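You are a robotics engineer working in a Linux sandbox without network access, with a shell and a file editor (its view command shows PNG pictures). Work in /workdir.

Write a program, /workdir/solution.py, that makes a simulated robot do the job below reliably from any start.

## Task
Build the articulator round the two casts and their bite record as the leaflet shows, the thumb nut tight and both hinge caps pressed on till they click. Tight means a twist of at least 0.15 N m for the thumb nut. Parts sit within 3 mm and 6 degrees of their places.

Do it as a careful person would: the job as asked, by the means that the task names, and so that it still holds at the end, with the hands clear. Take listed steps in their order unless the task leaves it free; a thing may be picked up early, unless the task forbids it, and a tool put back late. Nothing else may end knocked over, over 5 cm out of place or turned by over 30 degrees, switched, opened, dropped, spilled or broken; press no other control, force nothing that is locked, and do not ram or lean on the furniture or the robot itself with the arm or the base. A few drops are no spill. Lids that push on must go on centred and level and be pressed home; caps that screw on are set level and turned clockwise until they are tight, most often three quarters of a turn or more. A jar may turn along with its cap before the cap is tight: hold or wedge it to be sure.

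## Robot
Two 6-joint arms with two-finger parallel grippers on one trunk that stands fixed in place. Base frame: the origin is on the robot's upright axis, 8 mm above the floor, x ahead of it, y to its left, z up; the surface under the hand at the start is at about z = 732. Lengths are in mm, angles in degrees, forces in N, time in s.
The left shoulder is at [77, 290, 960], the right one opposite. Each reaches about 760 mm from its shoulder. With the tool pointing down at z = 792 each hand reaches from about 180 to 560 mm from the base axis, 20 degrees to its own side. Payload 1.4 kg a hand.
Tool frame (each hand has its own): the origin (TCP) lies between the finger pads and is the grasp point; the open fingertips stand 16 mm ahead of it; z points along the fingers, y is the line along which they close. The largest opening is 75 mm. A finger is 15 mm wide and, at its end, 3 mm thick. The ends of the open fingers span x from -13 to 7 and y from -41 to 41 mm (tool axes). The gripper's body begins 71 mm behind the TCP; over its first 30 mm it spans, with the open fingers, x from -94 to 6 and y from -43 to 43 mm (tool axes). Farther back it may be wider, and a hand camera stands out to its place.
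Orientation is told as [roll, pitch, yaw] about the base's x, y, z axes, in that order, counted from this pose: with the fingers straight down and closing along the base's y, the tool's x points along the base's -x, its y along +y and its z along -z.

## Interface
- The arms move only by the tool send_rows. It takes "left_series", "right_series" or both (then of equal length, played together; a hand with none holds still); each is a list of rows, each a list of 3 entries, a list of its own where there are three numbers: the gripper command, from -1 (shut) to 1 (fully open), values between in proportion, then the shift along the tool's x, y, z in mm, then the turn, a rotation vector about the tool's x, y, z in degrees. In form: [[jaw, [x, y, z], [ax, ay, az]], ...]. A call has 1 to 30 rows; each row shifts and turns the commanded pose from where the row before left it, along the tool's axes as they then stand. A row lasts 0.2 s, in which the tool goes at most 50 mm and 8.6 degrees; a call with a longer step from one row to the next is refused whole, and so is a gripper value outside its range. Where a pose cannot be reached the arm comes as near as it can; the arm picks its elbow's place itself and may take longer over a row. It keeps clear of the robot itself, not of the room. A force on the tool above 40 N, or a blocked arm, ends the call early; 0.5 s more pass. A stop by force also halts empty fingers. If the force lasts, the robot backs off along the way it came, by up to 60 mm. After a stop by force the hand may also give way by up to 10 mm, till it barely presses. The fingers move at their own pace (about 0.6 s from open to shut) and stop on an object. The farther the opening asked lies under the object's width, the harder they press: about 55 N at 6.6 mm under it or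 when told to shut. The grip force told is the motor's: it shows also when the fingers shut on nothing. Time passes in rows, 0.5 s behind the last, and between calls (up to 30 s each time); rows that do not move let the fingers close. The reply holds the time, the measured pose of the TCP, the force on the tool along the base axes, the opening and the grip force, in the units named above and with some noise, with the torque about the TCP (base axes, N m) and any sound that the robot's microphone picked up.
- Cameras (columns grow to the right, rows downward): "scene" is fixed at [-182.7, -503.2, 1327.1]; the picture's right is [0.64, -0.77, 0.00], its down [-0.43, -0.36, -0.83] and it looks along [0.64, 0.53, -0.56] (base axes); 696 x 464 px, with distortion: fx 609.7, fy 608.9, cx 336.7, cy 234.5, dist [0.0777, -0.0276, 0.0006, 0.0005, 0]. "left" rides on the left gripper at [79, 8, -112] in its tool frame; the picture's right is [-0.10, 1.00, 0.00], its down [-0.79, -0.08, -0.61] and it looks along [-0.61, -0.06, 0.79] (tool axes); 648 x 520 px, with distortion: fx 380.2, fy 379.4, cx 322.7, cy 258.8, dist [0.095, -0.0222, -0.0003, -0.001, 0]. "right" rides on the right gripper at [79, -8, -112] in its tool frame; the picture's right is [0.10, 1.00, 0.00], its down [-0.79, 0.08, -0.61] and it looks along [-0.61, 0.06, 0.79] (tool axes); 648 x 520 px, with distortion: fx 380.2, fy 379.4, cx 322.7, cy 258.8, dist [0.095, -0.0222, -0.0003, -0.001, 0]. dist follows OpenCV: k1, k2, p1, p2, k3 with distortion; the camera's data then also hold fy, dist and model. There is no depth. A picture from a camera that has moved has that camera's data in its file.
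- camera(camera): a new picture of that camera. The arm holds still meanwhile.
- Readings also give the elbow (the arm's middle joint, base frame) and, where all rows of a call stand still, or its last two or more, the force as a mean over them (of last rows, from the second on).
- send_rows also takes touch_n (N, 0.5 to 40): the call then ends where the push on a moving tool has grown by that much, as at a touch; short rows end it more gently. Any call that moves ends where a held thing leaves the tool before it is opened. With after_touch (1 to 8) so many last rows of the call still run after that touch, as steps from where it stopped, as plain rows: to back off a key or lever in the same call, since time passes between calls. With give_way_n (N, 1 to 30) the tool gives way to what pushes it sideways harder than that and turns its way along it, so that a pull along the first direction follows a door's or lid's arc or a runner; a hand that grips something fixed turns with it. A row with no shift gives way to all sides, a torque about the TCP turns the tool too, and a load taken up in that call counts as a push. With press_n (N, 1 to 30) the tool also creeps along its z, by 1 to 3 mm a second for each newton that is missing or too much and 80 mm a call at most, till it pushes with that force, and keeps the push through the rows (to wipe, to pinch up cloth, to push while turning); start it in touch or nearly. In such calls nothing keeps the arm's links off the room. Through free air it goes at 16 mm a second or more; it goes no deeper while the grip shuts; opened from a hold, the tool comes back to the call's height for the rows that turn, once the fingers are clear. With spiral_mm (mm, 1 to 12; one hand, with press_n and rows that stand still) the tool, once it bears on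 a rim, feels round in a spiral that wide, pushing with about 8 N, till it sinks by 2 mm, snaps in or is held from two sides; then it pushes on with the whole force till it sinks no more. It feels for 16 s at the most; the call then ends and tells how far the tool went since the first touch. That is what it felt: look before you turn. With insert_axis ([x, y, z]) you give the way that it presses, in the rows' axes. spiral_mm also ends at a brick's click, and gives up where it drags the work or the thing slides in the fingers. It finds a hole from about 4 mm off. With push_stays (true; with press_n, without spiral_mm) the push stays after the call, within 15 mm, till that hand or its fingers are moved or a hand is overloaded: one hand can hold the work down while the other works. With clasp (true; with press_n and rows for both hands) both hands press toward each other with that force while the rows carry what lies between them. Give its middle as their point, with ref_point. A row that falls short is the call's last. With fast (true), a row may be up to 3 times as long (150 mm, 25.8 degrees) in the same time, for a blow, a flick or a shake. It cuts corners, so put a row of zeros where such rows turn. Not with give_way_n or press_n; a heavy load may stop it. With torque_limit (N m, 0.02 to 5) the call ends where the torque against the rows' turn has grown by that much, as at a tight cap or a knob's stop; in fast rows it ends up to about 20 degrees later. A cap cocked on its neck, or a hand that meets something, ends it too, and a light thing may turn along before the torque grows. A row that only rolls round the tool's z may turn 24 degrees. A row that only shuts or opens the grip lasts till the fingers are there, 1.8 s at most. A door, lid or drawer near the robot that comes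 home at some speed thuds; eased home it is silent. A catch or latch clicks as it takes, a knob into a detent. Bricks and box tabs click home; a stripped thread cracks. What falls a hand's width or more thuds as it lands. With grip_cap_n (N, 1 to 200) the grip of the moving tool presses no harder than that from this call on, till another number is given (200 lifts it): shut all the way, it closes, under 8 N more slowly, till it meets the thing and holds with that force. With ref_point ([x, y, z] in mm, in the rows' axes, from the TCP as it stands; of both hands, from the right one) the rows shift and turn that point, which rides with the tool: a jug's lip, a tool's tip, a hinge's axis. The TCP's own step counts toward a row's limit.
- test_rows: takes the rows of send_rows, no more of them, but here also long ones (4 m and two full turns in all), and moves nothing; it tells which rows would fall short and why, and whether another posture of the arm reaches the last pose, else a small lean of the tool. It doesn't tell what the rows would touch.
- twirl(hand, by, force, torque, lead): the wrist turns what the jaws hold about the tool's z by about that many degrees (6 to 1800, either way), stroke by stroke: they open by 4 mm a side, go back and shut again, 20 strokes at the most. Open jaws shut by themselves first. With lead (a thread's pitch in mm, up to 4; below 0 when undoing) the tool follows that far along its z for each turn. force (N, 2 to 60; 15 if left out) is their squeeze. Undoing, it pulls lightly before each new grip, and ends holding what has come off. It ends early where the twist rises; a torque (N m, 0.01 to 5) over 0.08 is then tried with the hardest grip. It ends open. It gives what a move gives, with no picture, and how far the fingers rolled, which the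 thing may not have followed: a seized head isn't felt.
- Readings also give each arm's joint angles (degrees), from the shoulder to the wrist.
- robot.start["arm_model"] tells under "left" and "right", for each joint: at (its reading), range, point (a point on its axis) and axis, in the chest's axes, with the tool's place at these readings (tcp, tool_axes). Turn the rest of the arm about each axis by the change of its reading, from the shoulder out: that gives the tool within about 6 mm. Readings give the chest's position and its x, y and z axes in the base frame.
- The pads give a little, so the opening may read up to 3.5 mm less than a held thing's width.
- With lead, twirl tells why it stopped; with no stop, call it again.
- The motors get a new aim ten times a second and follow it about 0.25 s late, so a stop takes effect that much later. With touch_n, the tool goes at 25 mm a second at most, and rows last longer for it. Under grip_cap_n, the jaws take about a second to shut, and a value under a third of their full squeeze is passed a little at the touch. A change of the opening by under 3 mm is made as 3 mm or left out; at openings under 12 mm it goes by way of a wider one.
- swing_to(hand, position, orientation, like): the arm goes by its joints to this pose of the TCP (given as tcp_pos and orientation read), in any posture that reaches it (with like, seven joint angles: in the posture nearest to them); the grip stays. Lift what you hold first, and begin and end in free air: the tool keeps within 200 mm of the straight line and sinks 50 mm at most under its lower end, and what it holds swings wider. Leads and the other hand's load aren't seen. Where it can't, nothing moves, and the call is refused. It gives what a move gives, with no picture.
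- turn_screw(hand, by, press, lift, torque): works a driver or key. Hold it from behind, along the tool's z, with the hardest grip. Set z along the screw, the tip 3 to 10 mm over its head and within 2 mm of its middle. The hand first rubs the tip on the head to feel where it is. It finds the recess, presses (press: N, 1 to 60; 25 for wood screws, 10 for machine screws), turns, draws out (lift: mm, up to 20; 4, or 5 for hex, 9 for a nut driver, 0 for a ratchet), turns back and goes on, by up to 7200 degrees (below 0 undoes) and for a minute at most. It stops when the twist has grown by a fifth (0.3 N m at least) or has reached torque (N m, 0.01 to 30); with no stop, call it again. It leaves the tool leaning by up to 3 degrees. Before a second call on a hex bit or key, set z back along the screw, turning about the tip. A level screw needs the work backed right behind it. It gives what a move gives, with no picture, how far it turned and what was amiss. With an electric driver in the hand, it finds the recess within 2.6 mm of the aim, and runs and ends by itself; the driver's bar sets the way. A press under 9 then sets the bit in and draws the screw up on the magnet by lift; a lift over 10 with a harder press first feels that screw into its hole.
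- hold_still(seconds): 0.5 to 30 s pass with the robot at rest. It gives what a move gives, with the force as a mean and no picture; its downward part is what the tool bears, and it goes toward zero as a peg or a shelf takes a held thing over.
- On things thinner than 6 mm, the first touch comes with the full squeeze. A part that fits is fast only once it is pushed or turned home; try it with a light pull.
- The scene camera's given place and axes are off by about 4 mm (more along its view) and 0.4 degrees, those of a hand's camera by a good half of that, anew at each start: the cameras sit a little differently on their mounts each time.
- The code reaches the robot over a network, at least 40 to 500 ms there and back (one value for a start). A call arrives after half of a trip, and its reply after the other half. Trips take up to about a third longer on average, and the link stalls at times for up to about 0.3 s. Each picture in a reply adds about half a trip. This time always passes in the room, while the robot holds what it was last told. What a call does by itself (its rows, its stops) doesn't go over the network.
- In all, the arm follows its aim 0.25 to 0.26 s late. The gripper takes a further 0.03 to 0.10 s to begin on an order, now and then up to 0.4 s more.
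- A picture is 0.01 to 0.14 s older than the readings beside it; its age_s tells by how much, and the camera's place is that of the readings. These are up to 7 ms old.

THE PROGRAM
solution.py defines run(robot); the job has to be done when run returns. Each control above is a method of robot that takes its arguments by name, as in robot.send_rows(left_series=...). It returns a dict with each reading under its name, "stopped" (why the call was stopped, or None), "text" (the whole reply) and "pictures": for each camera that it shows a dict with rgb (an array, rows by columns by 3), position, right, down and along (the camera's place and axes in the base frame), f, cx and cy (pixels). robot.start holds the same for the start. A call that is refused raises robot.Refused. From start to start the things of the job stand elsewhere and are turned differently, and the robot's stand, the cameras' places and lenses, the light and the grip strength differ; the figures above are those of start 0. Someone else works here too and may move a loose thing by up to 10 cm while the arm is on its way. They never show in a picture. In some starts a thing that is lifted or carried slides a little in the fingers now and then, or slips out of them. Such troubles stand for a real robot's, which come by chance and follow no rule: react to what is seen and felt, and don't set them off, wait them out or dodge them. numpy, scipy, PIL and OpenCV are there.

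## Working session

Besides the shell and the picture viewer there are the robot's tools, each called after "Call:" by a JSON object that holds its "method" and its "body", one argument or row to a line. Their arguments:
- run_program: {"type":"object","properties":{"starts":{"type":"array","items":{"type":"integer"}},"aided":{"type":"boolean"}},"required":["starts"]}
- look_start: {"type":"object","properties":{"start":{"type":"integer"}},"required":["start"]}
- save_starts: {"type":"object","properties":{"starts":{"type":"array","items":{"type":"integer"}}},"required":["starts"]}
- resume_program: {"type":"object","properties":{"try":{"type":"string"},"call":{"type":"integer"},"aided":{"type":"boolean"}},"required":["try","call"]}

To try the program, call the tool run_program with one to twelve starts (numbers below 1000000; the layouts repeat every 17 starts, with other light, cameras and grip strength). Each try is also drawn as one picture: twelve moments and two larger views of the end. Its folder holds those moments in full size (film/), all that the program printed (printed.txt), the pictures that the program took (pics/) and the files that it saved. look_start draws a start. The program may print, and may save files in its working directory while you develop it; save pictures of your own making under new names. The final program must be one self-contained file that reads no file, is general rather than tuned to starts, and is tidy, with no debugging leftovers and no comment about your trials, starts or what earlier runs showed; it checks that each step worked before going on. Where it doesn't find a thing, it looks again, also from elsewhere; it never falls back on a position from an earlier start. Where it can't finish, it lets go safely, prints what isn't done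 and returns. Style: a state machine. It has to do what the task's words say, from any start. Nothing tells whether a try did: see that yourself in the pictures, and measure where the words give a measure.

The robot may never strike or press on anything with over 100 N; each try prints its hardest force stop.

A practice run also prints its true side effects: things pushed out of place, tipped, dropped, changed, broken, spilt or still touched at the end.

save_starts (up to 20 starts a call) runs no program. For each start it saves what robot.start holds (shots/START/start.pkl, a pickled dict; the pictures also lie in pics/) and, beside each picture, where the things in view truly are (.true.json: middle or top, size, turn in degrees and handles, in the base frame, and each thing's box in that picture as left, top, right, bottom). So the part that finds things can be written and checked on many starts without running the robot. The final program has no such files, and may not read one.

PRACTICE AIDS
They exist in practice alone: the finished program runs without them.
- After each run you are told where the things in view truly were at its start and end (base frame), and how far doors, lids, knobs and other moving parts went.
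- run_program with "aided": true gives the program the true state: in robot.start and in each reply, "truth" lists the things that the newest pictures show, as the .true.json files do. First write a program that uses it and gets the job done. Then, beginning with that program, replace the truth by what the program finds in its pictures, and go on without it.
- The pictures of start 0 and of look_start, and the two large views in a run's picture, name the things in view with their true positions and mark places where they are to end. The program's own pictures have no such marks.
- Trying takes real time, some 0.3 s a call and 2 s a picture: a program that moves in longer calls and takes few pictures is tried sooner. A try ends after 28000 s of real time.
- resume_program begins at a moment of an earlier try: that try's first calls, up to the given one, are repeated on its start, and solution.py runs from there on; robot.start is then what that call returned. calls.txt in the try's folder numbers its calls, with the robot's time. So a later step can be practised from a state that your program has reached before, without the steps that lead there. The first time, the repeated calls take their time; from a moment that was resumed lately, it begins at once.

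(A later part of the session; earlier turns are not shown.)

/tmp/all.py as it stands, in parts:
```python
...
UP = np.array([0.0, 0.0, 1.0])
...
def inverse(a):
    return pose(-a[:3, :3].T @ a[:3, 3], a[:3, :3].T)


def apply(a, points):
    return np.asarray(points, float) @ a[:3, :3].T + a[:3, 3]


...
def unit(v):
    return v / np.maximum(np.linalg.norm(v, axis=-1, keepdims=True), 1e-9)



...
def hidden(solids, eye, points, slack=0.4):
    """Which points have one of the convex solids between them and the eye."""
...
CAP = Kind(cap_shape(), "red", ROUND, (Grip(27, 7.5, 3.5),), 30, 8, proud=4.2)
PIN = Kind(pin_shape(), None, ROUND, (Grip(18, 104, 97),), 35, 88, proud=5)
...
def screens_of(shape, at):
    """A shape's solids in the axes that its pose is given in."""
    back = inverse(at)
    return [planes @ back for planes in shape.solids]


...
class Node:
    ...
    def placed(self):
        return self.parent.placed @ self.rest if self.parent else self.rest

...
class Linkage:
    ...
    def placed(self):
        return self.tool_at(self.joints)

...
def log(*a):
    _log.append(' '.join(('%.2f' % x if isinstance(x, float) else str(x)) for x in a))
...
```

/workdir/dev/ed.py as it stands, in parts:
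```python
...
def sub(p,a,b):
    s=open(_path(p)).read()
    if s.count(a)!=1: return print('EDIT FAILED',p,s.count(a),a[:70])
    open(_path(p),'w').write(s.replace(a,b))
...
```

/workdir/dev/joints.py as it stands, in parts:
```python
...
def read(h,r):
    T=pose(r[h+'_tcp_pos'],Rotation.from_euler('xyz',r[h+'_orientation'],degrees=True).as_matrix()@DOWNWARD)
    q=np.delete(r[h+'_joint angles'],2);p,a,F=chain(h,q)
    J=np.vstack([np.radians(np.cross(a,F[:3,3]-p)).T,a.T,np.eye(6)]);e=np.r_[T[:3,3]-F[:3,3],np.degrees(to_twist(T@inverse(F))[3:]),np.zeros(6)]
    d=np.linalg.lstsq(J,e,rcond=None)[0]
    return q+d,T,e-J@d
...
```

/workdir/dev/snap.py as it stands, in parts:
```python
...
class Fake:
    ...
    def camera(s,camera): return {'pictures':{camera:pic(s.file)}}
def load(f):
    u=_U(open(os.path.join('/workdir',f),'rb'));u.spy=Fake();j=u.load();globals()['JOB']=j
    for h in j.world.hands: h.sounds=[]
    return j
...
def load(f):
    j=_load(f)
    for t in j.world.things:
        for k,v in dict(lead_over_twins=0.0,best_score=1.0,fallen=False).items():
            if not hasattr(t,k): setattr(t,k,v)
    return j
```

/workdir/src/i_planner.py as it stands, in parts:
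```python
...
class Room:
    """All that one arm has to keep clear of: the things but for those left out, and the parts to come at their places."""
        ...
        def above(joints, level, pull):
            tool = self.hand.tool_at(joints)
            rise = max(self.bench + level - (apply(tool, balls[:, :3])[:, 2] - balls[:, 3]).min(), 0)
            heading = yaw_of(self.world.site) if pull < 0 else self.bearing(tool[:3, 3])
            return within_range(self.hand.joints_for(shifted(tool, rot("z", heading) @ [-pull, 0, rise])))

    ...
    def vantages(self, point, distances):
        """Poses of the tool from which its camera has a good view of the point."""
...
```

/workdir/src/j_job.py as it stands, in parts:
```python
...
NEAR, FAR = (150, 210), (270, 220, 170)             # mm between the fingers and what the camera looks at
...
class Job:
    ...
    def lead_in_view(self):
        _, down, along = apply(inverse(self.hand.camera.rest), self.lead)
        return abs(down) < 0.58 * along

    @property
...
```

```bash
cd /workdir; cat dev/wrapper.py; cat dev/build.py; cat dev/story.sh; cat dev/end049.py; ls runs | tail -20; df -h . | tail -1
```

```text
# ---- development wrapper: logging only ----
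import pickle, time, traceback, io, os
np.set_printoptions(suppress=True, linewidth=220, precision=2)
RESUME = None
_log = []
_T0 = time.process_time()
def log(*a):
    _log.append(' '.join(('%.2f' % x if isinstance(x, float) else str(x)) for x in a))
def tw(a):
    return to_twist(a) * [1, 1, 1, 57.3, 57.3, 57.3]
class Spy:
    def __init__(s, robot):
        s.r = robot; s.start = robot.start; s.Refused = robot.Refused; s.n = 0; s.pics = 0; s.calls = []; s.truth = {}; s.clock = 0; s.last = robot.start
    def __getattr__(s, name):
        f = getattr(s.r, name)
        def g(**k):
            try: rep = f(**k)
            except s.Refused as e:
                log('   REFUSED', name, e); raise
            s.n += 1; s.pics += name == 'camera'
            s.calls.append((name, k, {a: b for a, b in rep.items() if a != 'pictures'}))
            if name == 'camera': s.truth = rep.get('truth', [])
            if 'clock' in rep: s.clock = rep['clock']; s.last = rep
            odd = {a: b for a, b in rep.items() if b and not a.startswith(('left_', 'right_', 'chest', 'left joints', 'right joints')) and a not in ('text', 'truth', 'pictures', 'clock')}
            if odd: log('   #%d' % s.n, name, odd)
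            return rep
        return g
_study = Sight.study; _fit = Sight.fit; _learn = Sight.learn; _track = Sight.track
def study(s):
    s.fits = {}; s.learned = {}; t = time.process_time()
    before = {x: (x.found, s.belief.expect(s.camera, x)[0]) for x in s.world.things if x.parent}
    _study(s); out = s.confirmed
    spy = s.world.robot
    im = (255 * (s.view.rgb[..., ::-1] / 255.) ** .8).astype(np.uint8); im = cv2.resize(im, None, fx=1.5, fy=1.5, interpolation=cv2.INTER_CUBIC)
    words = []
    for x, f in {**s.fits, **s.learned}.items():
        if f.seen < 0.2: continue
        words.append('%s%s %d/%d' % ('' if x in out else '!', ('+' if x in out and not before.get(x, [0])[0] else '') + x.name[0] + x.name.split()[-1][:3], f.score * 100, f.seen * 100))
        o = f.outline; miss, clear = o.misses(f.at, .7)
        for p, m, c in zip(s.view.project(apply(f.at, o.points)), miss, clear):
            q = (p + .5) * 1.5 - .5
            cv2.circle(im, (int(q[0] * 16), int(q[1] * 16)), 9, ((0, 255, 0) if x in out else (0, 255, 255)) if abs(m) < 1 and c > .3 else (0, 0, 255), -1, cv2.LINE_AA, 4)
    cv2.imwrite('v%04d.jpg' % spy.n, im[::-1, ::-1], [cv2.IMWRITE_JPEG_QUALITY, 88])
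    log('  look #%d p%d %s %.1fs' % (spy.n, spy.pics, s.hand.name[0], time.process_time() - t), ', '.join(words))
    for x in (s.world.frame, JOB.part):
        if x in out and x in before: log('      surprise', x.name, tw(inverse(before[x][1]) @ s.belief.expect(s.camera, x)[0]))
    if JOB.part and JOB.part.kind is NUT and not JOB.held and JOB.part.parent is s.world.frame: log('      NUT', *[tw(inverse(s.world.frame.placed @ x.seat) @ x.placed).round(1) for x in (JOB.part, s.world.named['arm'], s.world.named['upper cast'], s.world.named['bite record'])])
    if JOB.held: log('      to target', tw(inverse(JOB.target) @ JOB.part.placed))
    return out
def fit(s, thing, *a):
    f = _fit(s, thing, *a)
    if not a: s.fits[thing] = f
    return f
def learn(s, thing, f):
    s.learned[thing] = f; return _learn(s, thing, f)
Sight.study, Sight.fit, Sight.learn = study, fit, learn
_creep = Hand.creep; _follow = Hand.follow; _jaws = Hand.set_jaws
D6 = np.array([1, 1, 1, 57.3, 57.3, 57.3])
def creep(s, goal, point, push=NO_FORCE, free=True, **k):
    a = s.missing(goal, point) * D6; q = s.joints; _creep(s, goal, point, push, free, **k)
    log('    creep #%d' % s.robot.n, a.round(1), '->', (s.missing(goal, point) * D6).round(1), 'dq', (s.joints - q).round(2), 'F', s.reading('ft_force'), *(['push %.1f h %.2f' % (norm(push), JOB.height)] if JOB.held and not free else ['force', push.round(1)] if push.any() else []))
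def follow(s, path, *a, **k):
    _follow(s, path, *a, **k)
    if len(path) > 2: log('    follow #%d' % s.robot.n, s.name[0], len(path), s.tool.placed[:3, 3].round(0), 'q', s.joints.round(0), 'err', s.joints - path[-1], 'load', s.load, 'fr', s.friction_at(s.joints))
_send = Hand.send
def send(s, c, **k):
    import sys
    who = sys._getframe(2).f_code.co_name; a = s.tool.placed; _send(s, c, **k)
    if who in ('tighten', 'press'): log('    %s #%d' % (who, s.robot.n), 'moved', (-s.missing(a, PAD) * D6).round(1), 'lag6 %.2f' % (s.command - s.joints - s.load)[5], 'F', s.reading('ft_force'), 'T', s.reading('torque'), s.gap)
Hand.send = send
def jaws(s, *a, **k):
    _jaws(s, *a, **k); log('    jaws #%d' % s.robot.n, a, s.gap, s.reading('grip_force'), 'F', s.reading('ft_force'))
Hand.creep, Hand.follow, Hand.set_jaws = creep, follow, jaws
_CONST = lambda: {k: v for k, v in globals().items() if isinstance(v, (Kind, type)) and getattr(v, '__module__', None) == Kind.__module__}
class _P(pickle.Pickler):
    def persistent_id(s, o):
        if isinstance(o, Spy): return 'robot'
        if not hasattr(s, 'ids'):
            s.ids = {id(v): k for k, v in _CONST().items()}; s.ids.update({id(v.shape): k + '.shape' for k, v in _CONST().items() if isinstance(v, Kind)})
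        return s.ids.get(id(o))
class _U(pickle.Unpickler):
    def persistent_load(s, k): return s.spy if k == 'robot' else eval(k)
    def load(s):
        j = super().load()
        for x in j.world.things:
            x.best_score = getattr(x, 'best_score', 1.0)
        for h in j.world.hands: h.roughness = getattr(h, 'roughness', np.ones(6))
        return j
def snapshot(job, name):
    for h in job.world.hands: h.reply = {k: v for k, v in h.reply.items() if k != 'pictures'}
    with open('s%04d_%s.pkl' % (job.robot.n, name), 'wb') as f: _P(f, 1).dump(job)
def _state(name):
    f = getattr(Job, name)
    @functools.wraps(f)
    def g(s):
        log('%s %s #%d t=%.0f cpu=%.0f' % (name.upper(), s.part.name if s.part else '', s.robot.n, s.robot.clock, time.process_time() - _T0))
        if name in SNAP: snapshot(s, name)
        try: out = f(s)
        except Exception as e:
            log('  SETBACK', repr(e)); raise
        finally: open('log.txt', 'w').write('\n'.join(_log) + '\n')
        if name in ('plan', 'look_ahead', 'make_room') and out == s.approach: log('   ', s.part.name, s.move.hand.name, s.move.grip, 'tilt %.0f cost %.1f' % (s.move.tilt, s.move.cost), 'stopover' if s.move.stopover else '')
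        if name in ('make_room', 'press') and s.touch: log('    touch', s.touch.hand.name, 'cost %.1f lean %.0f' % (s.touch.cost, 180 - tilt_of(s.touch.attitude)), s.touch.shift)
        if name in ('search', 'draw') and s.part.parent: log('    now', s.part.found, s.part.middle, 'tilt %.0f' % tilt_of(s.part.placed))
        if name == 'verify': log('    seat error', tw(inverse(s.world.frame.placed @ s.part.seat) @ s.part.placed))
        if name in ('survey', 'finish'):
            for x in s.world.things: log('   ', x.name, x.found, x.done, x.middle.round(1), '%.1f %.1f' % (wrap(yaw_of(x.placed) - 90), tilt_of(x.placed)))
            if name == 'finish':
                for x in s.world.parts: log('    MISFIT', x.name, tw(inverse(s.world.place_of(x)) @ x.placed).round(1))
            log('    bench', s.world.bench.placed[2, 3])
        return out
    setattr(Job, name, g)
SNAP = ('choose', 'search', 'lift', 'insert', 'tighten', 'recover', 'inspect')
STATES = 'prepare start_afresh survey search look_again choose look_ahead make_room draw turn_back bring plan approach grip lift carry insert true_up release verify reach_nut grip_nut straighten_cast slacken tighten open_nut centre_arm press check_cap put_down recover inspect finish'.split()
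def run(robot):
    global JOB
    for n in STATES:
        if hasattr(Job, n): _state(n)
    spy = Spy(robot); pickle.dump({k: v for k, v in robot.start.items() if k != 'pictures'}, open('start.pkl', 'wb'))
    try:
        if RESUME:
            u = _U(open(RESUME, 'rb')); u.spy = spy; JOB = u.load()
            n, name = os.path.basename(RESUME)[1:-4].split('_', 1); spy.n = int(n)
            JOB.prepare = getattr(JOB, name)
        else: JOB = Job(spy)
        JOB.run()
    except Exception: log(traceback.format_exc()); print(traceback.format_exc()[-700:])
    open('log.txt', 'w').write('\n'.join(_log) + '\n'); pickle.dump(spy.calls, open('calls.pkl', 'wb'))
    print('calls %d pics %d clock %.0f cpu %.0f' % (spy.n, spy.pics, spy.clock, time.process_time() - _T0))
"""python3 dev/build.py [final] [extra.py ...]: concatenates src (and the dev wrapper) into solution.py"""
import glob,sys
text=''.join(open(f).read().rstrip('\n')+'\n\n\n' for f in sorted(glob.glob('/workdir/src/*.py')))
if 'final' not in sys.argv:
    text+=open('/workdir/dev/wrapper.py').read()
    for f in sys.argv[1:]: text+='\n\n'+open(f).read()
open('/workdir/solution.py','w').write(text.rstrip('\n')+'\n')
compile(text,'solution.py','exec');print(text.count('\n'),'lines')
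#!/bin/bash
# story.sh run [pattern]: compact list of plans, searches and setbacks
grep -E "^(SEARCH|TURN_BACK|DRAW)|SETBACK|  now |cost [0-9]" /workdir/runs/$1/log.txt | sed -E 's/Grip\(width=([0-9]+).*yaw=([0-9.]+), cost=[0-9.]+\)/w\1 y\2/; s/ t=[0-9]+ cpu/ cpu/; s/SETBACK Setback/!!/; s/ +/ /g' | cut -c1-90 | uniq -c | sed -E 's/^ +1 //' | tr '\n' '|'; echo
import numpy as np
# name: frame(x,y,z,turn), table, plate, lower, record, upper, postL, postR, arm, pin, capL, capR, nut
R = {
2010: [(450,104,754,-91),(389,105,761),(460,104,760,89),(459,104,783,-93),(457,104,804,-93),(460,104,836,-92),(518,158,805,-91),(516,48,805,-91),(450,104,848,-91),(389,105,822),(518,158,862),(516,48,862),(461,104,861)],
2011: [(457,44,754,-88),(394,42,761),(466,45,760,92),(465,45,783,-90),(463,44,804,-89),(465,45,836,-88),(521,102,805,-88),(525,-8,805,-88),(456,45,848,-88),(395,42,823),(521,102,863),(525,-8,863),(465,45,861)],
2012: [(430,2,760,-90),(368,2,767),(439,2,766,-92),(439,2,789,-93),(436,3,810,-91),(439,2,842,-89),(497,57,811,-90),(496,-53,811,-91),(430,2,854,-91),(368,2,828),(497,57,869),(496,-53,869),(439,2,867)],
2013: [(450,63,749,-86),(388,59,756),(459,64,755,-87),(459,64,778,-88),(455,64,799,-89),(458,64,831,-87),(512,122,800,-86),(519,12,800,-87),(448,63,843,-87),(387,60,818),(512,122,858),(519,12,858),(459,64,856)],
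2014: [(471,34,746,-94),(410,38,753),(481,34,752,85),(480,34,774,-96),(478,35,796,-96),(480,35,827,-95),(542,85,797,-94),(533,-26,797,-94),(471,35,840,-94),(411,39,814),(542,85,854),(533,-26,854),(481,35,853)],
2015: [(410,91,757,-91),(348,91,764),(419,91,763,-92),(418,90,786,-92),(416,90,807,-90),(418,90,839,-89),(477,144,808,-91),(475,34,808,-91),(409,91,851,-91),(348,91,826),(477,144,866),(475,34,866),(419,90,864)],
2016: [(453,136,757,-90),(391,135,764),(463,136,763,-90),(462,136,786,-91),(459,135,807,-90),(461,135,839,-90),(519,191,808,-89),(520,81,808,-90),(452,136,851,-90),(391,135,826),(519,191,866),(520,81,866),(462,135,864)],
3001: [(410,91,752,-91),(348,91,759),(419,91,758,-92),(418,91,781,-93),(416,90,802,-92),(418,90,834,-93),(477,144,803,-91),(475,35,803,-91),(409,90,846,-91),(348,91,821),(477,144,861),(475,35,861),(418,90,859)],
3005: [(455,97,747,-90),(392,97,754),(464,97,753,-91),(463,97,776,-93),(460,97,797,-91),(463,97,829,-88),(521,152,798,-90),(521,42,798,-91),(454,97,841,-90),(393,97,815),(521,152,856),(521,42,856),(463,97,854)],
3009: [(402,94,744,-90),(340,94,751),(411,94,750,-91),(411,94,773,-92),(408,94,794,-91),(411,95,826,-91),(468,149,795,-90),(468,40,795,-90),(401,94,838,-90),(339,93,812),(468,149,853),(468,40,853),(411,95,851)],
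}
N = dict(table=(-62.5,0,7),plate=(9,0,6),lower=(8.5,0,29),record=(6,0,50),upper=(8.5,0,82),postL=(66,55,51),postR=(66,-55,51),arm=(-1,0,94),pin=(-62.5,0,69),capL=(66,55,109),capR=(66,-55,109),nut=(9,0,107))
for s,(f,*ps) in R.items():
    a=np.radians(f[3]+90); M=np.array([[np.cos(a),-np.sin(a),0],[np.sin(a),np.cos(a),0],[0,0,1]])
    d={n:np.linalg.norm(np.array(p[:3])-f[:3]-M@v) for (n,v),p in zip(N.items(),ps)}
    t={n:abs((p[3]-f[3]+90)%180-90) for n,p in zip(N,ps) if len(p)>3}
    print(s,'worst mm',max(d,key=d.get),round(max(d.values()),1),'worst deg',max(t,key=t.get),max(t.values()))
049_start2016
049_start3001
049_start3005
049_start3009
050_start3005
051_start2016
051_start3005
052_start4000
052_start4001
052_start4002
052_start4003
052_start4004
052_start4005
052_start4006
052_start4007
052_start4008
052_start4009
053_start4000
053_start4002
053_start4006
/dev/vda        252G   17G   65G  21% /
```

```bash
cd /workdir; cat dev/snap.py; cat dev/way_test.py; grep -n "def hidden" -A14 src/*.py; grep -n "^CAP\|^POST\|^PIN\|^NUT\|^ARM" -A6 src/c_parts.py | head -70
```

```text
"""from snap import * ; job=load('runs/X/s....pkl')"""
import sys,os,glob,json,re,pickle,time
os.environ['OPENBLAS_NUM_THREADS']='1'
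text=''.join(open(f).read()+'\n' for f in sorted(glob.glob('/workdir/'+os.environ.get('SRC','src')+'/*.py')))+open('/workdir/dev/wrapper.py').read()
open('/tmp/all.py','w').write(text);exec(compile(text,'/tmp/all.py','exec'))
def pic(f):
    d=json.load(open(f[:-3]+'json'));d['rgb']=cv2.imread(f)[...,::-1];return d
class Fake:
    Refused=RuntimeError;pics=0;clock=0;truth=[];n=0
    def camera(s,camera): return {'pictures':{camera:pic(s.file)}}
def load(f):
    u=_U(open(os.path.join('/workdir',f),'rb'));u.spy=Fake();j=u.load();globals()['JOB']=j
    for h in j.world.hands: h.sounds=[]
    return j
_load=load
def load(f):
    j=_load(f)
    for t in j.world.things:
        for k,v in dict(lead_over_twins=0.0,best_score=1.0,fallen=False).items():
            if not hasattr(t,k): setattr(t,k,v)
    return j
"""dev/py way_test.py RUNPREFIX..: plans each carry from the lift snapshots; writes /tmp/ways_SRC.pkl"""
from snap import *
out={}
for run in sorted(sum([glob.glob(f'/workdir/runs/{r}*') for r in sys.argv[1:]],[])):
    for f in sorted(glob.glob(run+'/s*_lift.pkl')):
        j=load(f);w=j.world;h=j.hand;p=j.part
        holder,rest=j.move.origin
        up=j.mouth_of(holder)+25-j.height_over(holder.placed@rest)
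        if up<12: continue
        h.linkage.joints=within_range(h.joints_for(shifted(h.tool.placed,(up-5)*UP)))
        t=time.process_time();room=Room(w,h,[p],other_joints=h.other.joints)
        try: legs=room.way(h.joints_for(j.holding_at(j.mouth+15)),p)
        except Setback: out[f]=None;continue
        t=time.process_time()-t
        path=np.vstack([np.vstack([leg,[leg[-1]]*5]) for leg in legs])
        at=np.array([apply(inverse(w.site)@h.tool_at(q)@p.rest,p.shape.middle) for q in path])
        balls=np.vstack([gripper_balls(round(h.gap)),np.c_[apply(p.rest,p.shape.skin),np.full(len(p.shape.skin),2.0)]])
        clear=np.array([room.clearance(q,balls) for q in path])
        out[f]=dict(name=p.name,at=at,t=t,clear=clear,path=path,legs=[len(l) for l in legs])
pickle.dump(out,open('/tmp/ways_%s.pkl'%os.environ.get('SRC','src').split('/')[-1],'wb'))
src/b_shape.py:28:def hidden(solids, eye, points, slack=0.4):
src/b_shape.py-29-    """Which points have one of the convex solids between them and the eye."""
src/b_shape.py-30-    out = np.zeros(len(points), bool)
src/b_shape.py-31-    rays = points - eye
src/b_shape.py-32-    for planes in solids:
src/b_shape.py-33-        start = planes[:, :3] @ eye + planes[:, 3] + slack
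src/b_shape.py-34-        rate = rays @ planes[:, :3].T
src/b_shape.py-35-        rate[np.abs(rate) < 1e-9] = 1e-9
src/b_shape.py-36-        t = -start / rate
src/b_shape.py-37-        enter = np.where(rate < 0, t, 0).max(1)
src/b_shape.py-38-        out |= enter < np.where(rate > 0, t, 1).min(1).clip(None, 1)
src/b_shape.py-39-    return out
src/b_shape.py-40-
src/b_shape.py-41-
src/b_shape.py-42-class Shape:
188:POST = Kind(post_shape(), None, 180, (Grip(18, 78, 72), Grip(22, 78, 72, yaw=90)), 40, 20, proud=8)
189:ARM = Kind(arm_shape(), None, 360, both_ways(Grip(26, 6, 2.5, x=19)), 50, 24, (10, 0, 0), 3.2, reversible=True)
190:NUT = Kind(nut_shape(), "brass", ROUND, (Grip(24, 7, 3),), 35, 12, proud=8.5, reversible=True)
191:CAP = Kind(cap_shape(), "red", ROUND, (Grip(27, 7.5, 3.5),), 30, 8, proud=4.2)
192:PIN = Kind(pin_shape(), None, ROUND, (Grip(18, 104, 97),), 35, 88, proud=5)
193-
194-# The leaflet's steps: each part's name and kind, its seat on the frame, and what it goes onto.
195-STEPS = (
196-    ("incisal table", INCISAL_TABLE, (-62.8, 0, 10.3), "frame"),
197-    ("mounting plate", PLATE, (8.8, 0, 10), "frame"),
198-    ("lower cast", LOWER_CAST, (8.5, 0, 22), "mounting plate"),
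```

```bash
cd /workdir; cat > dev/hid_test.py <<'EOF'
"""for each insert snapshot of a cap: how much of the rim at the mouth is hidden by others, and how it went"""
from snap import *
for run in sorted(sum([glob.glob(f'/workdir/runs/{r}*') for r in sys.argv[1:]],[])):
    if not os.path.exists(run+'/log.txt'): continue
    L=open(run+'/log.txt').read().split('\n')
    for f in sorted(glob.glob(run+'/s*_insert.pkl')):
        try: j=load(f)
        except Exception as e: continue
        w=j.world;h=j.hand;p=j.part
        if j.move.stopover: continue
        eye=h.camera.placed[:3,3]
        solids=[pl for t in w.things if t.found and t not in (p,p.base) for pl in screens_of(t.shape,t.placed)]
        spot=apply(j.target,p.kind.lead)+j.mouth*UP
        hid=hidden(solids,eye,spot[None])[0]
        hid2=hidden(solids,eye-15*UP,spot[None])[0]
        elev=np.degrees(np.arcsin(unit(eye-15*UP-spot)[2]))
        n=int(os.path.basename(f)[1:5])
        i=next(k for k,l in enumerate(L) if l.startswith('INSERT') and '#%d '%n in l)
        k=next((k for k in range(i+1,len(L)) if L[k].startswith(('CHOOSE','FINISH','RECOVER'))),len(L)-1)
        seg=L[i:k+1]
        looks=sum(l.startswith('  look') for l in seg)
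        err=[l.strip() for l in seg if 'seat error' in l or 'SETBACK' in l]
        if p.kind is CAP or hid or hid2: print(os.path.basename(run),p.name,h.name[0],'tilt %.0f elev %.0f'%(j.move.tilt,elev),'HID' if hid else '-','HID2' if hid2 else '-','looks',looks,err[:1])
EOF
dev/py hid_test.py 031 037 042 044 046 051 053 > /tmp/hid.txt 2>&1; wc -l /tmp/hid.txt; grep cap /tmp/hid.txt | sort -k8 -n | cut -c1-150 | head -40; grep -v cap /tmp/hid.txt | awk '{print $2,$3}' | sort | uniq -c
```

```text
17 /tmp/hid.txt
      6  
      4 "/tmp/all.py", line
      1 "/workdir/dev/hid_test.py", line
      1 'NoneType' object
      1 (most recent
      1 part.centred(self.place_of(part)) 
      1 pose(-a[:3, :3].T
      1 self.world.seat_of(self.part) 
      1 shifted(at, apply(self.base.placed
```

```bash
cd /workdir; cat /tmp/hid.txt | tail -8; dev/py hid_test.py 037 042 044 046 051 053 > /tmp/hid.txt 2>&1; wc -l /tmp/hid.txt; grep cap /tmp/hid.txt | sort -k8 -n | cut -c1-150 | head -70; grep -v cap /tmp/hid.txt | awk '{print $2,$3}' | sort | uniq -c
```

```text
           ~~~~~~~~~~~~^^^^^^^^^^^^^^^^^^^^^
  File "/tmp/all.py", line 1211, in centred
    return shifted(at, apply(self.base.placed @ inverse(self.base.seat) @ self.seat - at, self.meeting) * [1, 1, 0])
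                                                ~~~~~~~^^^^^^^^^^^^^^^^
  File "/tmp/all.py", line 58, in inverse
    return pose(-a[:3, :3].T @ a[:3, 3], a[:3, :3].T)
                 ~^^^^^^^^
TypeError: 'NoneType' object is not subscriptable
49 /tmp/hid.txt
053_start4002 left cap r tilt 49 elev 6 - - looks 5 ['seat error [ 1.29  0.74  0.84  1.07 -1.26  0.03]']
037_start50 right cap r tilt 49 elev 7 - - looks 5 ['seat error [ 0.2  -0.72  0.99  0.2   0.18 -1.  ]']
046_start59 left cap r tilt 49 elev 7 - - looks 4 ['seat error [ 0.56  1.05  0.72  0.52 -0.36 -0.4 ]']
042_start1015 right cap l tilt 49 elev 8 - - looks 3 ['seat error [ 0.89 -0.56  1.57 -0.26 -0.18  0.08]']
042_start1045 left cap r tilt 44 elev 17 - - looks 9 ['seat error [ 0.77 -0.08  0.49  0.94 -0.11  0.4 ]']
051_start3005 left cap l tilt 44 elev 17 - - looks 4 ['seat error [ 0.48 -0.19  0.56 -0.17 -0.17  0.18]']
037_start39 left cap r tilt 44 elev 18 - - looks 8 ['seat error [ 0.9   0.05  0.12  0.72 -0.18  0.16]']
042_start1023 right cap l tilt 44 elev 18 - - looks 4 ['seat error [ 0.42 -0.58  0.64 -0.24 -0.25 -0.06]']
042_start36 right cap r tilt 44 elev 18 - - looks 4 ['seat error [ 0.24 -0.25  0.47  0.48 -0.47 -0.01]']
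037_start42 left cap r tilt 44 elev 19 - - looks 3 ['seat error [ 0.27 -0.03 -0.03  0.26  0.09  0.45]']
042_start1045 right cap r tilt 44 elev 19 - - looks 4 ['seat error [-0.48 -0.43  0.49  0.39 -0.97 -1.03]']
046_start59 right cap r tilt 44 elev 19 - - looks 6 ['seat error [ 0.29  0.43  0.7   0.1  -0.77  0.16]']
037_start39 right cap r tilt 36 elev 25 - - looks 8 ['seat error [-0.09  0.41  0.41 -0.06 -0.76 -0.3 ]']
037_start47 right cap r tilt 36 elev 25 - - looks 6 ['seat error [ 0.54 -0.17  0.32  0.32 -0.59 -0.07]']
046_start54 left cap l tilt 36 elev 25 - - looks 4 ['seat error [ 0.47 -0.76  0.52 -0.02 -0.2   0.3 ]']
046_start56 right cap r tilt 36 elev 25 - - looks 4 ['seat error [ 0.14  0.18  0.34  0.08 -0.45 -0.06]']
053_start4002 right cap r tilt 36 elev 25 - - looks 3 ['seat error [-0.44 -0.11  0.42  0.39 -0.3  -0.26]']
037_start50 left cap l tilt 36 elev 26 - - looks 3 ['seat error [-0.67  0.33  0.93 -0.3  -0.16  0.2 ]']
042_start1023 left cap l tilt 36 elev 26 - - looks 4 ['seat error [ 1.06 -0.08  0.37  0.08 -0.72  0.21]']
042_start36 left cap r tilt 36 elev 26 - - looks 6 ['seat error [-0.07 -0.48  1.22  0.37  0.03  0.26]']
037_start32 left cap l tilt 36 elev 27 - - looks 6 ['seat error [-0.06  0.43  0.41  0.37 -0.07  0.22]']
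042_start1067 right cap r tilt 36 elev 27 - - looks 3 ['seat error [ 0.34  0.01  0.34  0.16 -0.34 -0.11]']
037_start42 right cap r tilt 36 elev 28 - - looks 4 ['seat error [ 0.26 -0.04  0.38  0.33 -0.83 -0.18]']
037_start48 left cap r tilt 24 elev 35 - - looks 4 ['seat error [ 1.78  1.86 -0.42  2.77 -2.99  0.14]']
046_start61 right cap l tilt 24 elev 35 - - looks 3 ['seat error [-0.37 -0.15  0.53  0.12  0.11 -0.32]']
046_start64 left cap l tilt 24 elev 36 - - looks 3 ['seat error [-0.16 -0.34  0.11  0.06 -0.17 -0.05]']
051_start3005 right cap l tilt 24 elev 36 - - looks 4 ['seat error [ 0.64 -0.34 -0.24 -0.7  -0.29 -0.03]']
037_start47 left cap l tilt 24 elev 37 - - looks 5 ['seat error [ 0.39 -0.18  0.05  0.04 -0.01  0.26]']
046_start56 left cap l tilt 24 elev 37 - - looks 4 ['seat error [ 0.18  0.12  0.84 -0.18  0.04  0.12]']
046_start64 right cap l tilt 24 elev 37 - - looks 4 ['seat error [-0.62  0.19  0.8   0.17  0.31  0.02]']
051_start2016 right cap l tilt 24 elev 37 - - looks 3 ['seat error [ 0.   -0.49  0.21 -0.34 -0.2  -0.12]']
037_start48 right cap r tilt 24 elev 38 - - looks 3 ['seat error [-0.45 -0.44  0.84  0.2   0.22 -0.04]']
042_start1047 right cap l tilt 24 elev 38 - - looks 4 ['seat error [ 0.18 -0.23 -0.17 -0.16 -0.   -0.23]']
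042_start1067 left cap l tilt 24 elev 38 - - looks 3 ['seat error [-0.24 -0.03  0.14  0.08 -0.38  0.43]']
037_start32 right cap l tilt 24 elev 39 - - looks 4 ['seat error [ 0.32 -0.12  0.21 -0.35 -0.06 -0.21]']
046_start61 left cap l tilt 12 elev 47 - - looks 3 ['seat error [-0.24 -0.29  0.44  0.35 -0.13  0.09]']
053_start4006 left cap l tilt 12 elev 47 - - looks 3 ['seat error [-0.31  0.06  1.02  0.01 -0.03  0.38]']
042_start1015 left cap l tilt 12 elev 48 - - looks 3 ['seat error [-0.54 -0.24  0.71 -0.09 -0.29  0.24]']
046_start62 right cap l tilt 12 elev 48 - - looks 3 ['seat error [-0.28 -0.07  0.71  0.17  0.35 -0.13]']
053_start4006 right cap l tilt 12 elev 48 - - looks 3 ['seat error [ 0.28 -0.33  0.49 -0.35  0.11  0.53]']
037_start45 left cap l tilt 12 elev 49 - - looks 3 ['seat error [-0.71 -0.22  1.17  0.13  0.39  0.35]']
037_start45 right cap l tilt 12 elev 49 - - looks 3 ['seat error [-0.19 -0.24  0.8  -0.31 -0.15 -0.1 ]']
042_start1047 left cap l tilt 12 elev 49 - - looks 3 ['seat error [ 0.02 -0.29  0.13  0.53  0.07  0.31]']
051_start2016 left cap l tilt 12 elev 49 - - looks 3 ['seat error [-0.06 -0.28  0.5   0.09 -0.31  0.14]']
042_start1002 left cap r tilt 12 elev 50 - - looks 3 ['seat error [ 0.64  0.2  -0.14 -0.21  0.38  0.24]']
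042_start1002 right cap r tilt 0 elev 59 - - looks 3 ['seat error [-0.24 -0.13  0.68  0.04  0.54 -0.04]']
042_start1070 right cap r tilt 0 elev 59 - - looks 3 ['seat error [-0.66 -0.59  0.73 -0.12  0.61 -0.16]']
042_start1070 left cap r tilt 0 elev 61 - - looks 6 ['seat error [-0.09  1.06  1.14  0.68  0.36 -0.09]']
046_start62 left cap l tilt -41 elev 82 - - looks 5 ['seat error [-0.03  0.34  2.71 -1.57 -0.16 -0.06]']
```

```bash
cd /workdir; cat dev/ed.py; cat > /tmp/e1.py <<'EOF'
from ed import *
sub('j_job.py','''        _, down, along = apply(inverse(self.hand.camera.rest), self.lead)
        return abs(down) < 0.58 * along
''','''        """Whether the hand's own camera sees the part's leading end, and from well above."""
        ray = unit(apply(inverse(self.hand.camera.rest), self.lead))
        return abs(ray[1]) < 0.58 * ray[2] and self.hand.camera.placed[2, :3] @ ray < -0.25
''')
EOF
dev/py /tmp/e1.py; grep -n "def lead_in_view" -A5 src/j_job.py
cat > dev/hid_test.py <<'EOF'
"""how often the free hand would look from aside before an insertion"""
from snap import *
c=collections.Counter();n=collections.Counter()
for run in sorted(sum([glob.glob(f'/workdir/runs/{r}*') for r in sys.argv[1:]],[])):
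    for f in sorted(glob.glob(run+'/s*_insert.pkl')):
        j=load(f);p=j.part;n[p.name]+=1
        if not j.lead_in_view:
            c[p.name]+=1
            if p.kind is not PIN: print(os.path.basename(run),p.name,j.move.tilt,bool(j.move.stopover),len(list(Room(j.world,j.hand.other,other_joints=j.hand.joints).vantages(apply(p.placed,p.kind.lead),NEAR))))
print({k:(c[k],n[k]) for k in n})
EOF
dev/py hid_test.py 037 042 044 046 051 053
```

```text
def _path(p): return '/workdir/'+(p if '/' in p else 'src/'+p)+('' if p.endswith('.py') else '.py')
def sub(p,a,b):
    s=open(_path(p)).read()
    if s.count(a)!=1: return print('EDIT FAILED',p,s.count(a),a[:70])
    open(_path(p),'w').write(s.replace(a,b))
def between(p,a,b,new):
    """replaces from a up to (not including) b; b None = end of file"""
    s=open(_path(p)).read()
    if s.count(a)!=1 or (b and b not in s[s.index(a)+1:]): return print('EDIT FAILED',p,s.count(a),a[:70])
    i=s.index(a);j=s.index(b,i+1) if b else len(s)
    open(_path(p),'w').write(s[:i]+new+s[j:])
82:    def lead_in_view(self):
83-        """Whether the hand's own camera sees the part's leading end, and from well above."""
84-        ray = unit(apply(inverse(self.hand.camera.rest), self.lead))
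85-        return abs(ray[1]) < 0.58 * ray[2] and self.hand.camera.placed[2, :3] @ ray < -0.25
86-
87-    @property
037_start42 thumb nut 49 False 1
037_start45 left cap 49 True 1
037_start50 left post 44 True 1
037_start50 right post 49 False 0
037_start50 arm 49 False 1
037_start50 thumb nut 49 False 1
037_start50 right cap 49 False 1
042_start1002 incisal table 49 False 1
042_start1015 right post 44 False 1
042_start1015 right cap 49 False 1
042_start1045 thumb nut 49 False 1
042_start36 left post 36 False 1
046_start54 left post 44 False 1
046_start54 right post 54 True 1
046_start56 right post 36 False 1
046_start59 thumb nut 54 False 1
046_start59 left cap 49 False 1
046_start61 right post 54 True 0
046_start62 right post 44 False 1
046_start64 left cap 49 True 1
051_start2016 right post 44 False 1
053_start4002 left cap 49 False 1
053_start4006 left cap 49 True 1
{'incisal table': (1, 35), 'mounting plate': (0, 32), 'lower cast': (0, 31), 'bite record': (0, 35), 'upper cast': (0, 29), 'left post': (3, 43), 'right post': (7, 36), 'arm': (1, 35), 'thumb nut': (4, 29), 'left cap': (5, 34), 'right cap': (2, 26), 'incisal pin': (18, 28)}
```

```bash
cd /workdir; rm -rf bak/src_m; cp -r src bak/src_m; python3 dev/build.py
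```

```text
2859 lines
```

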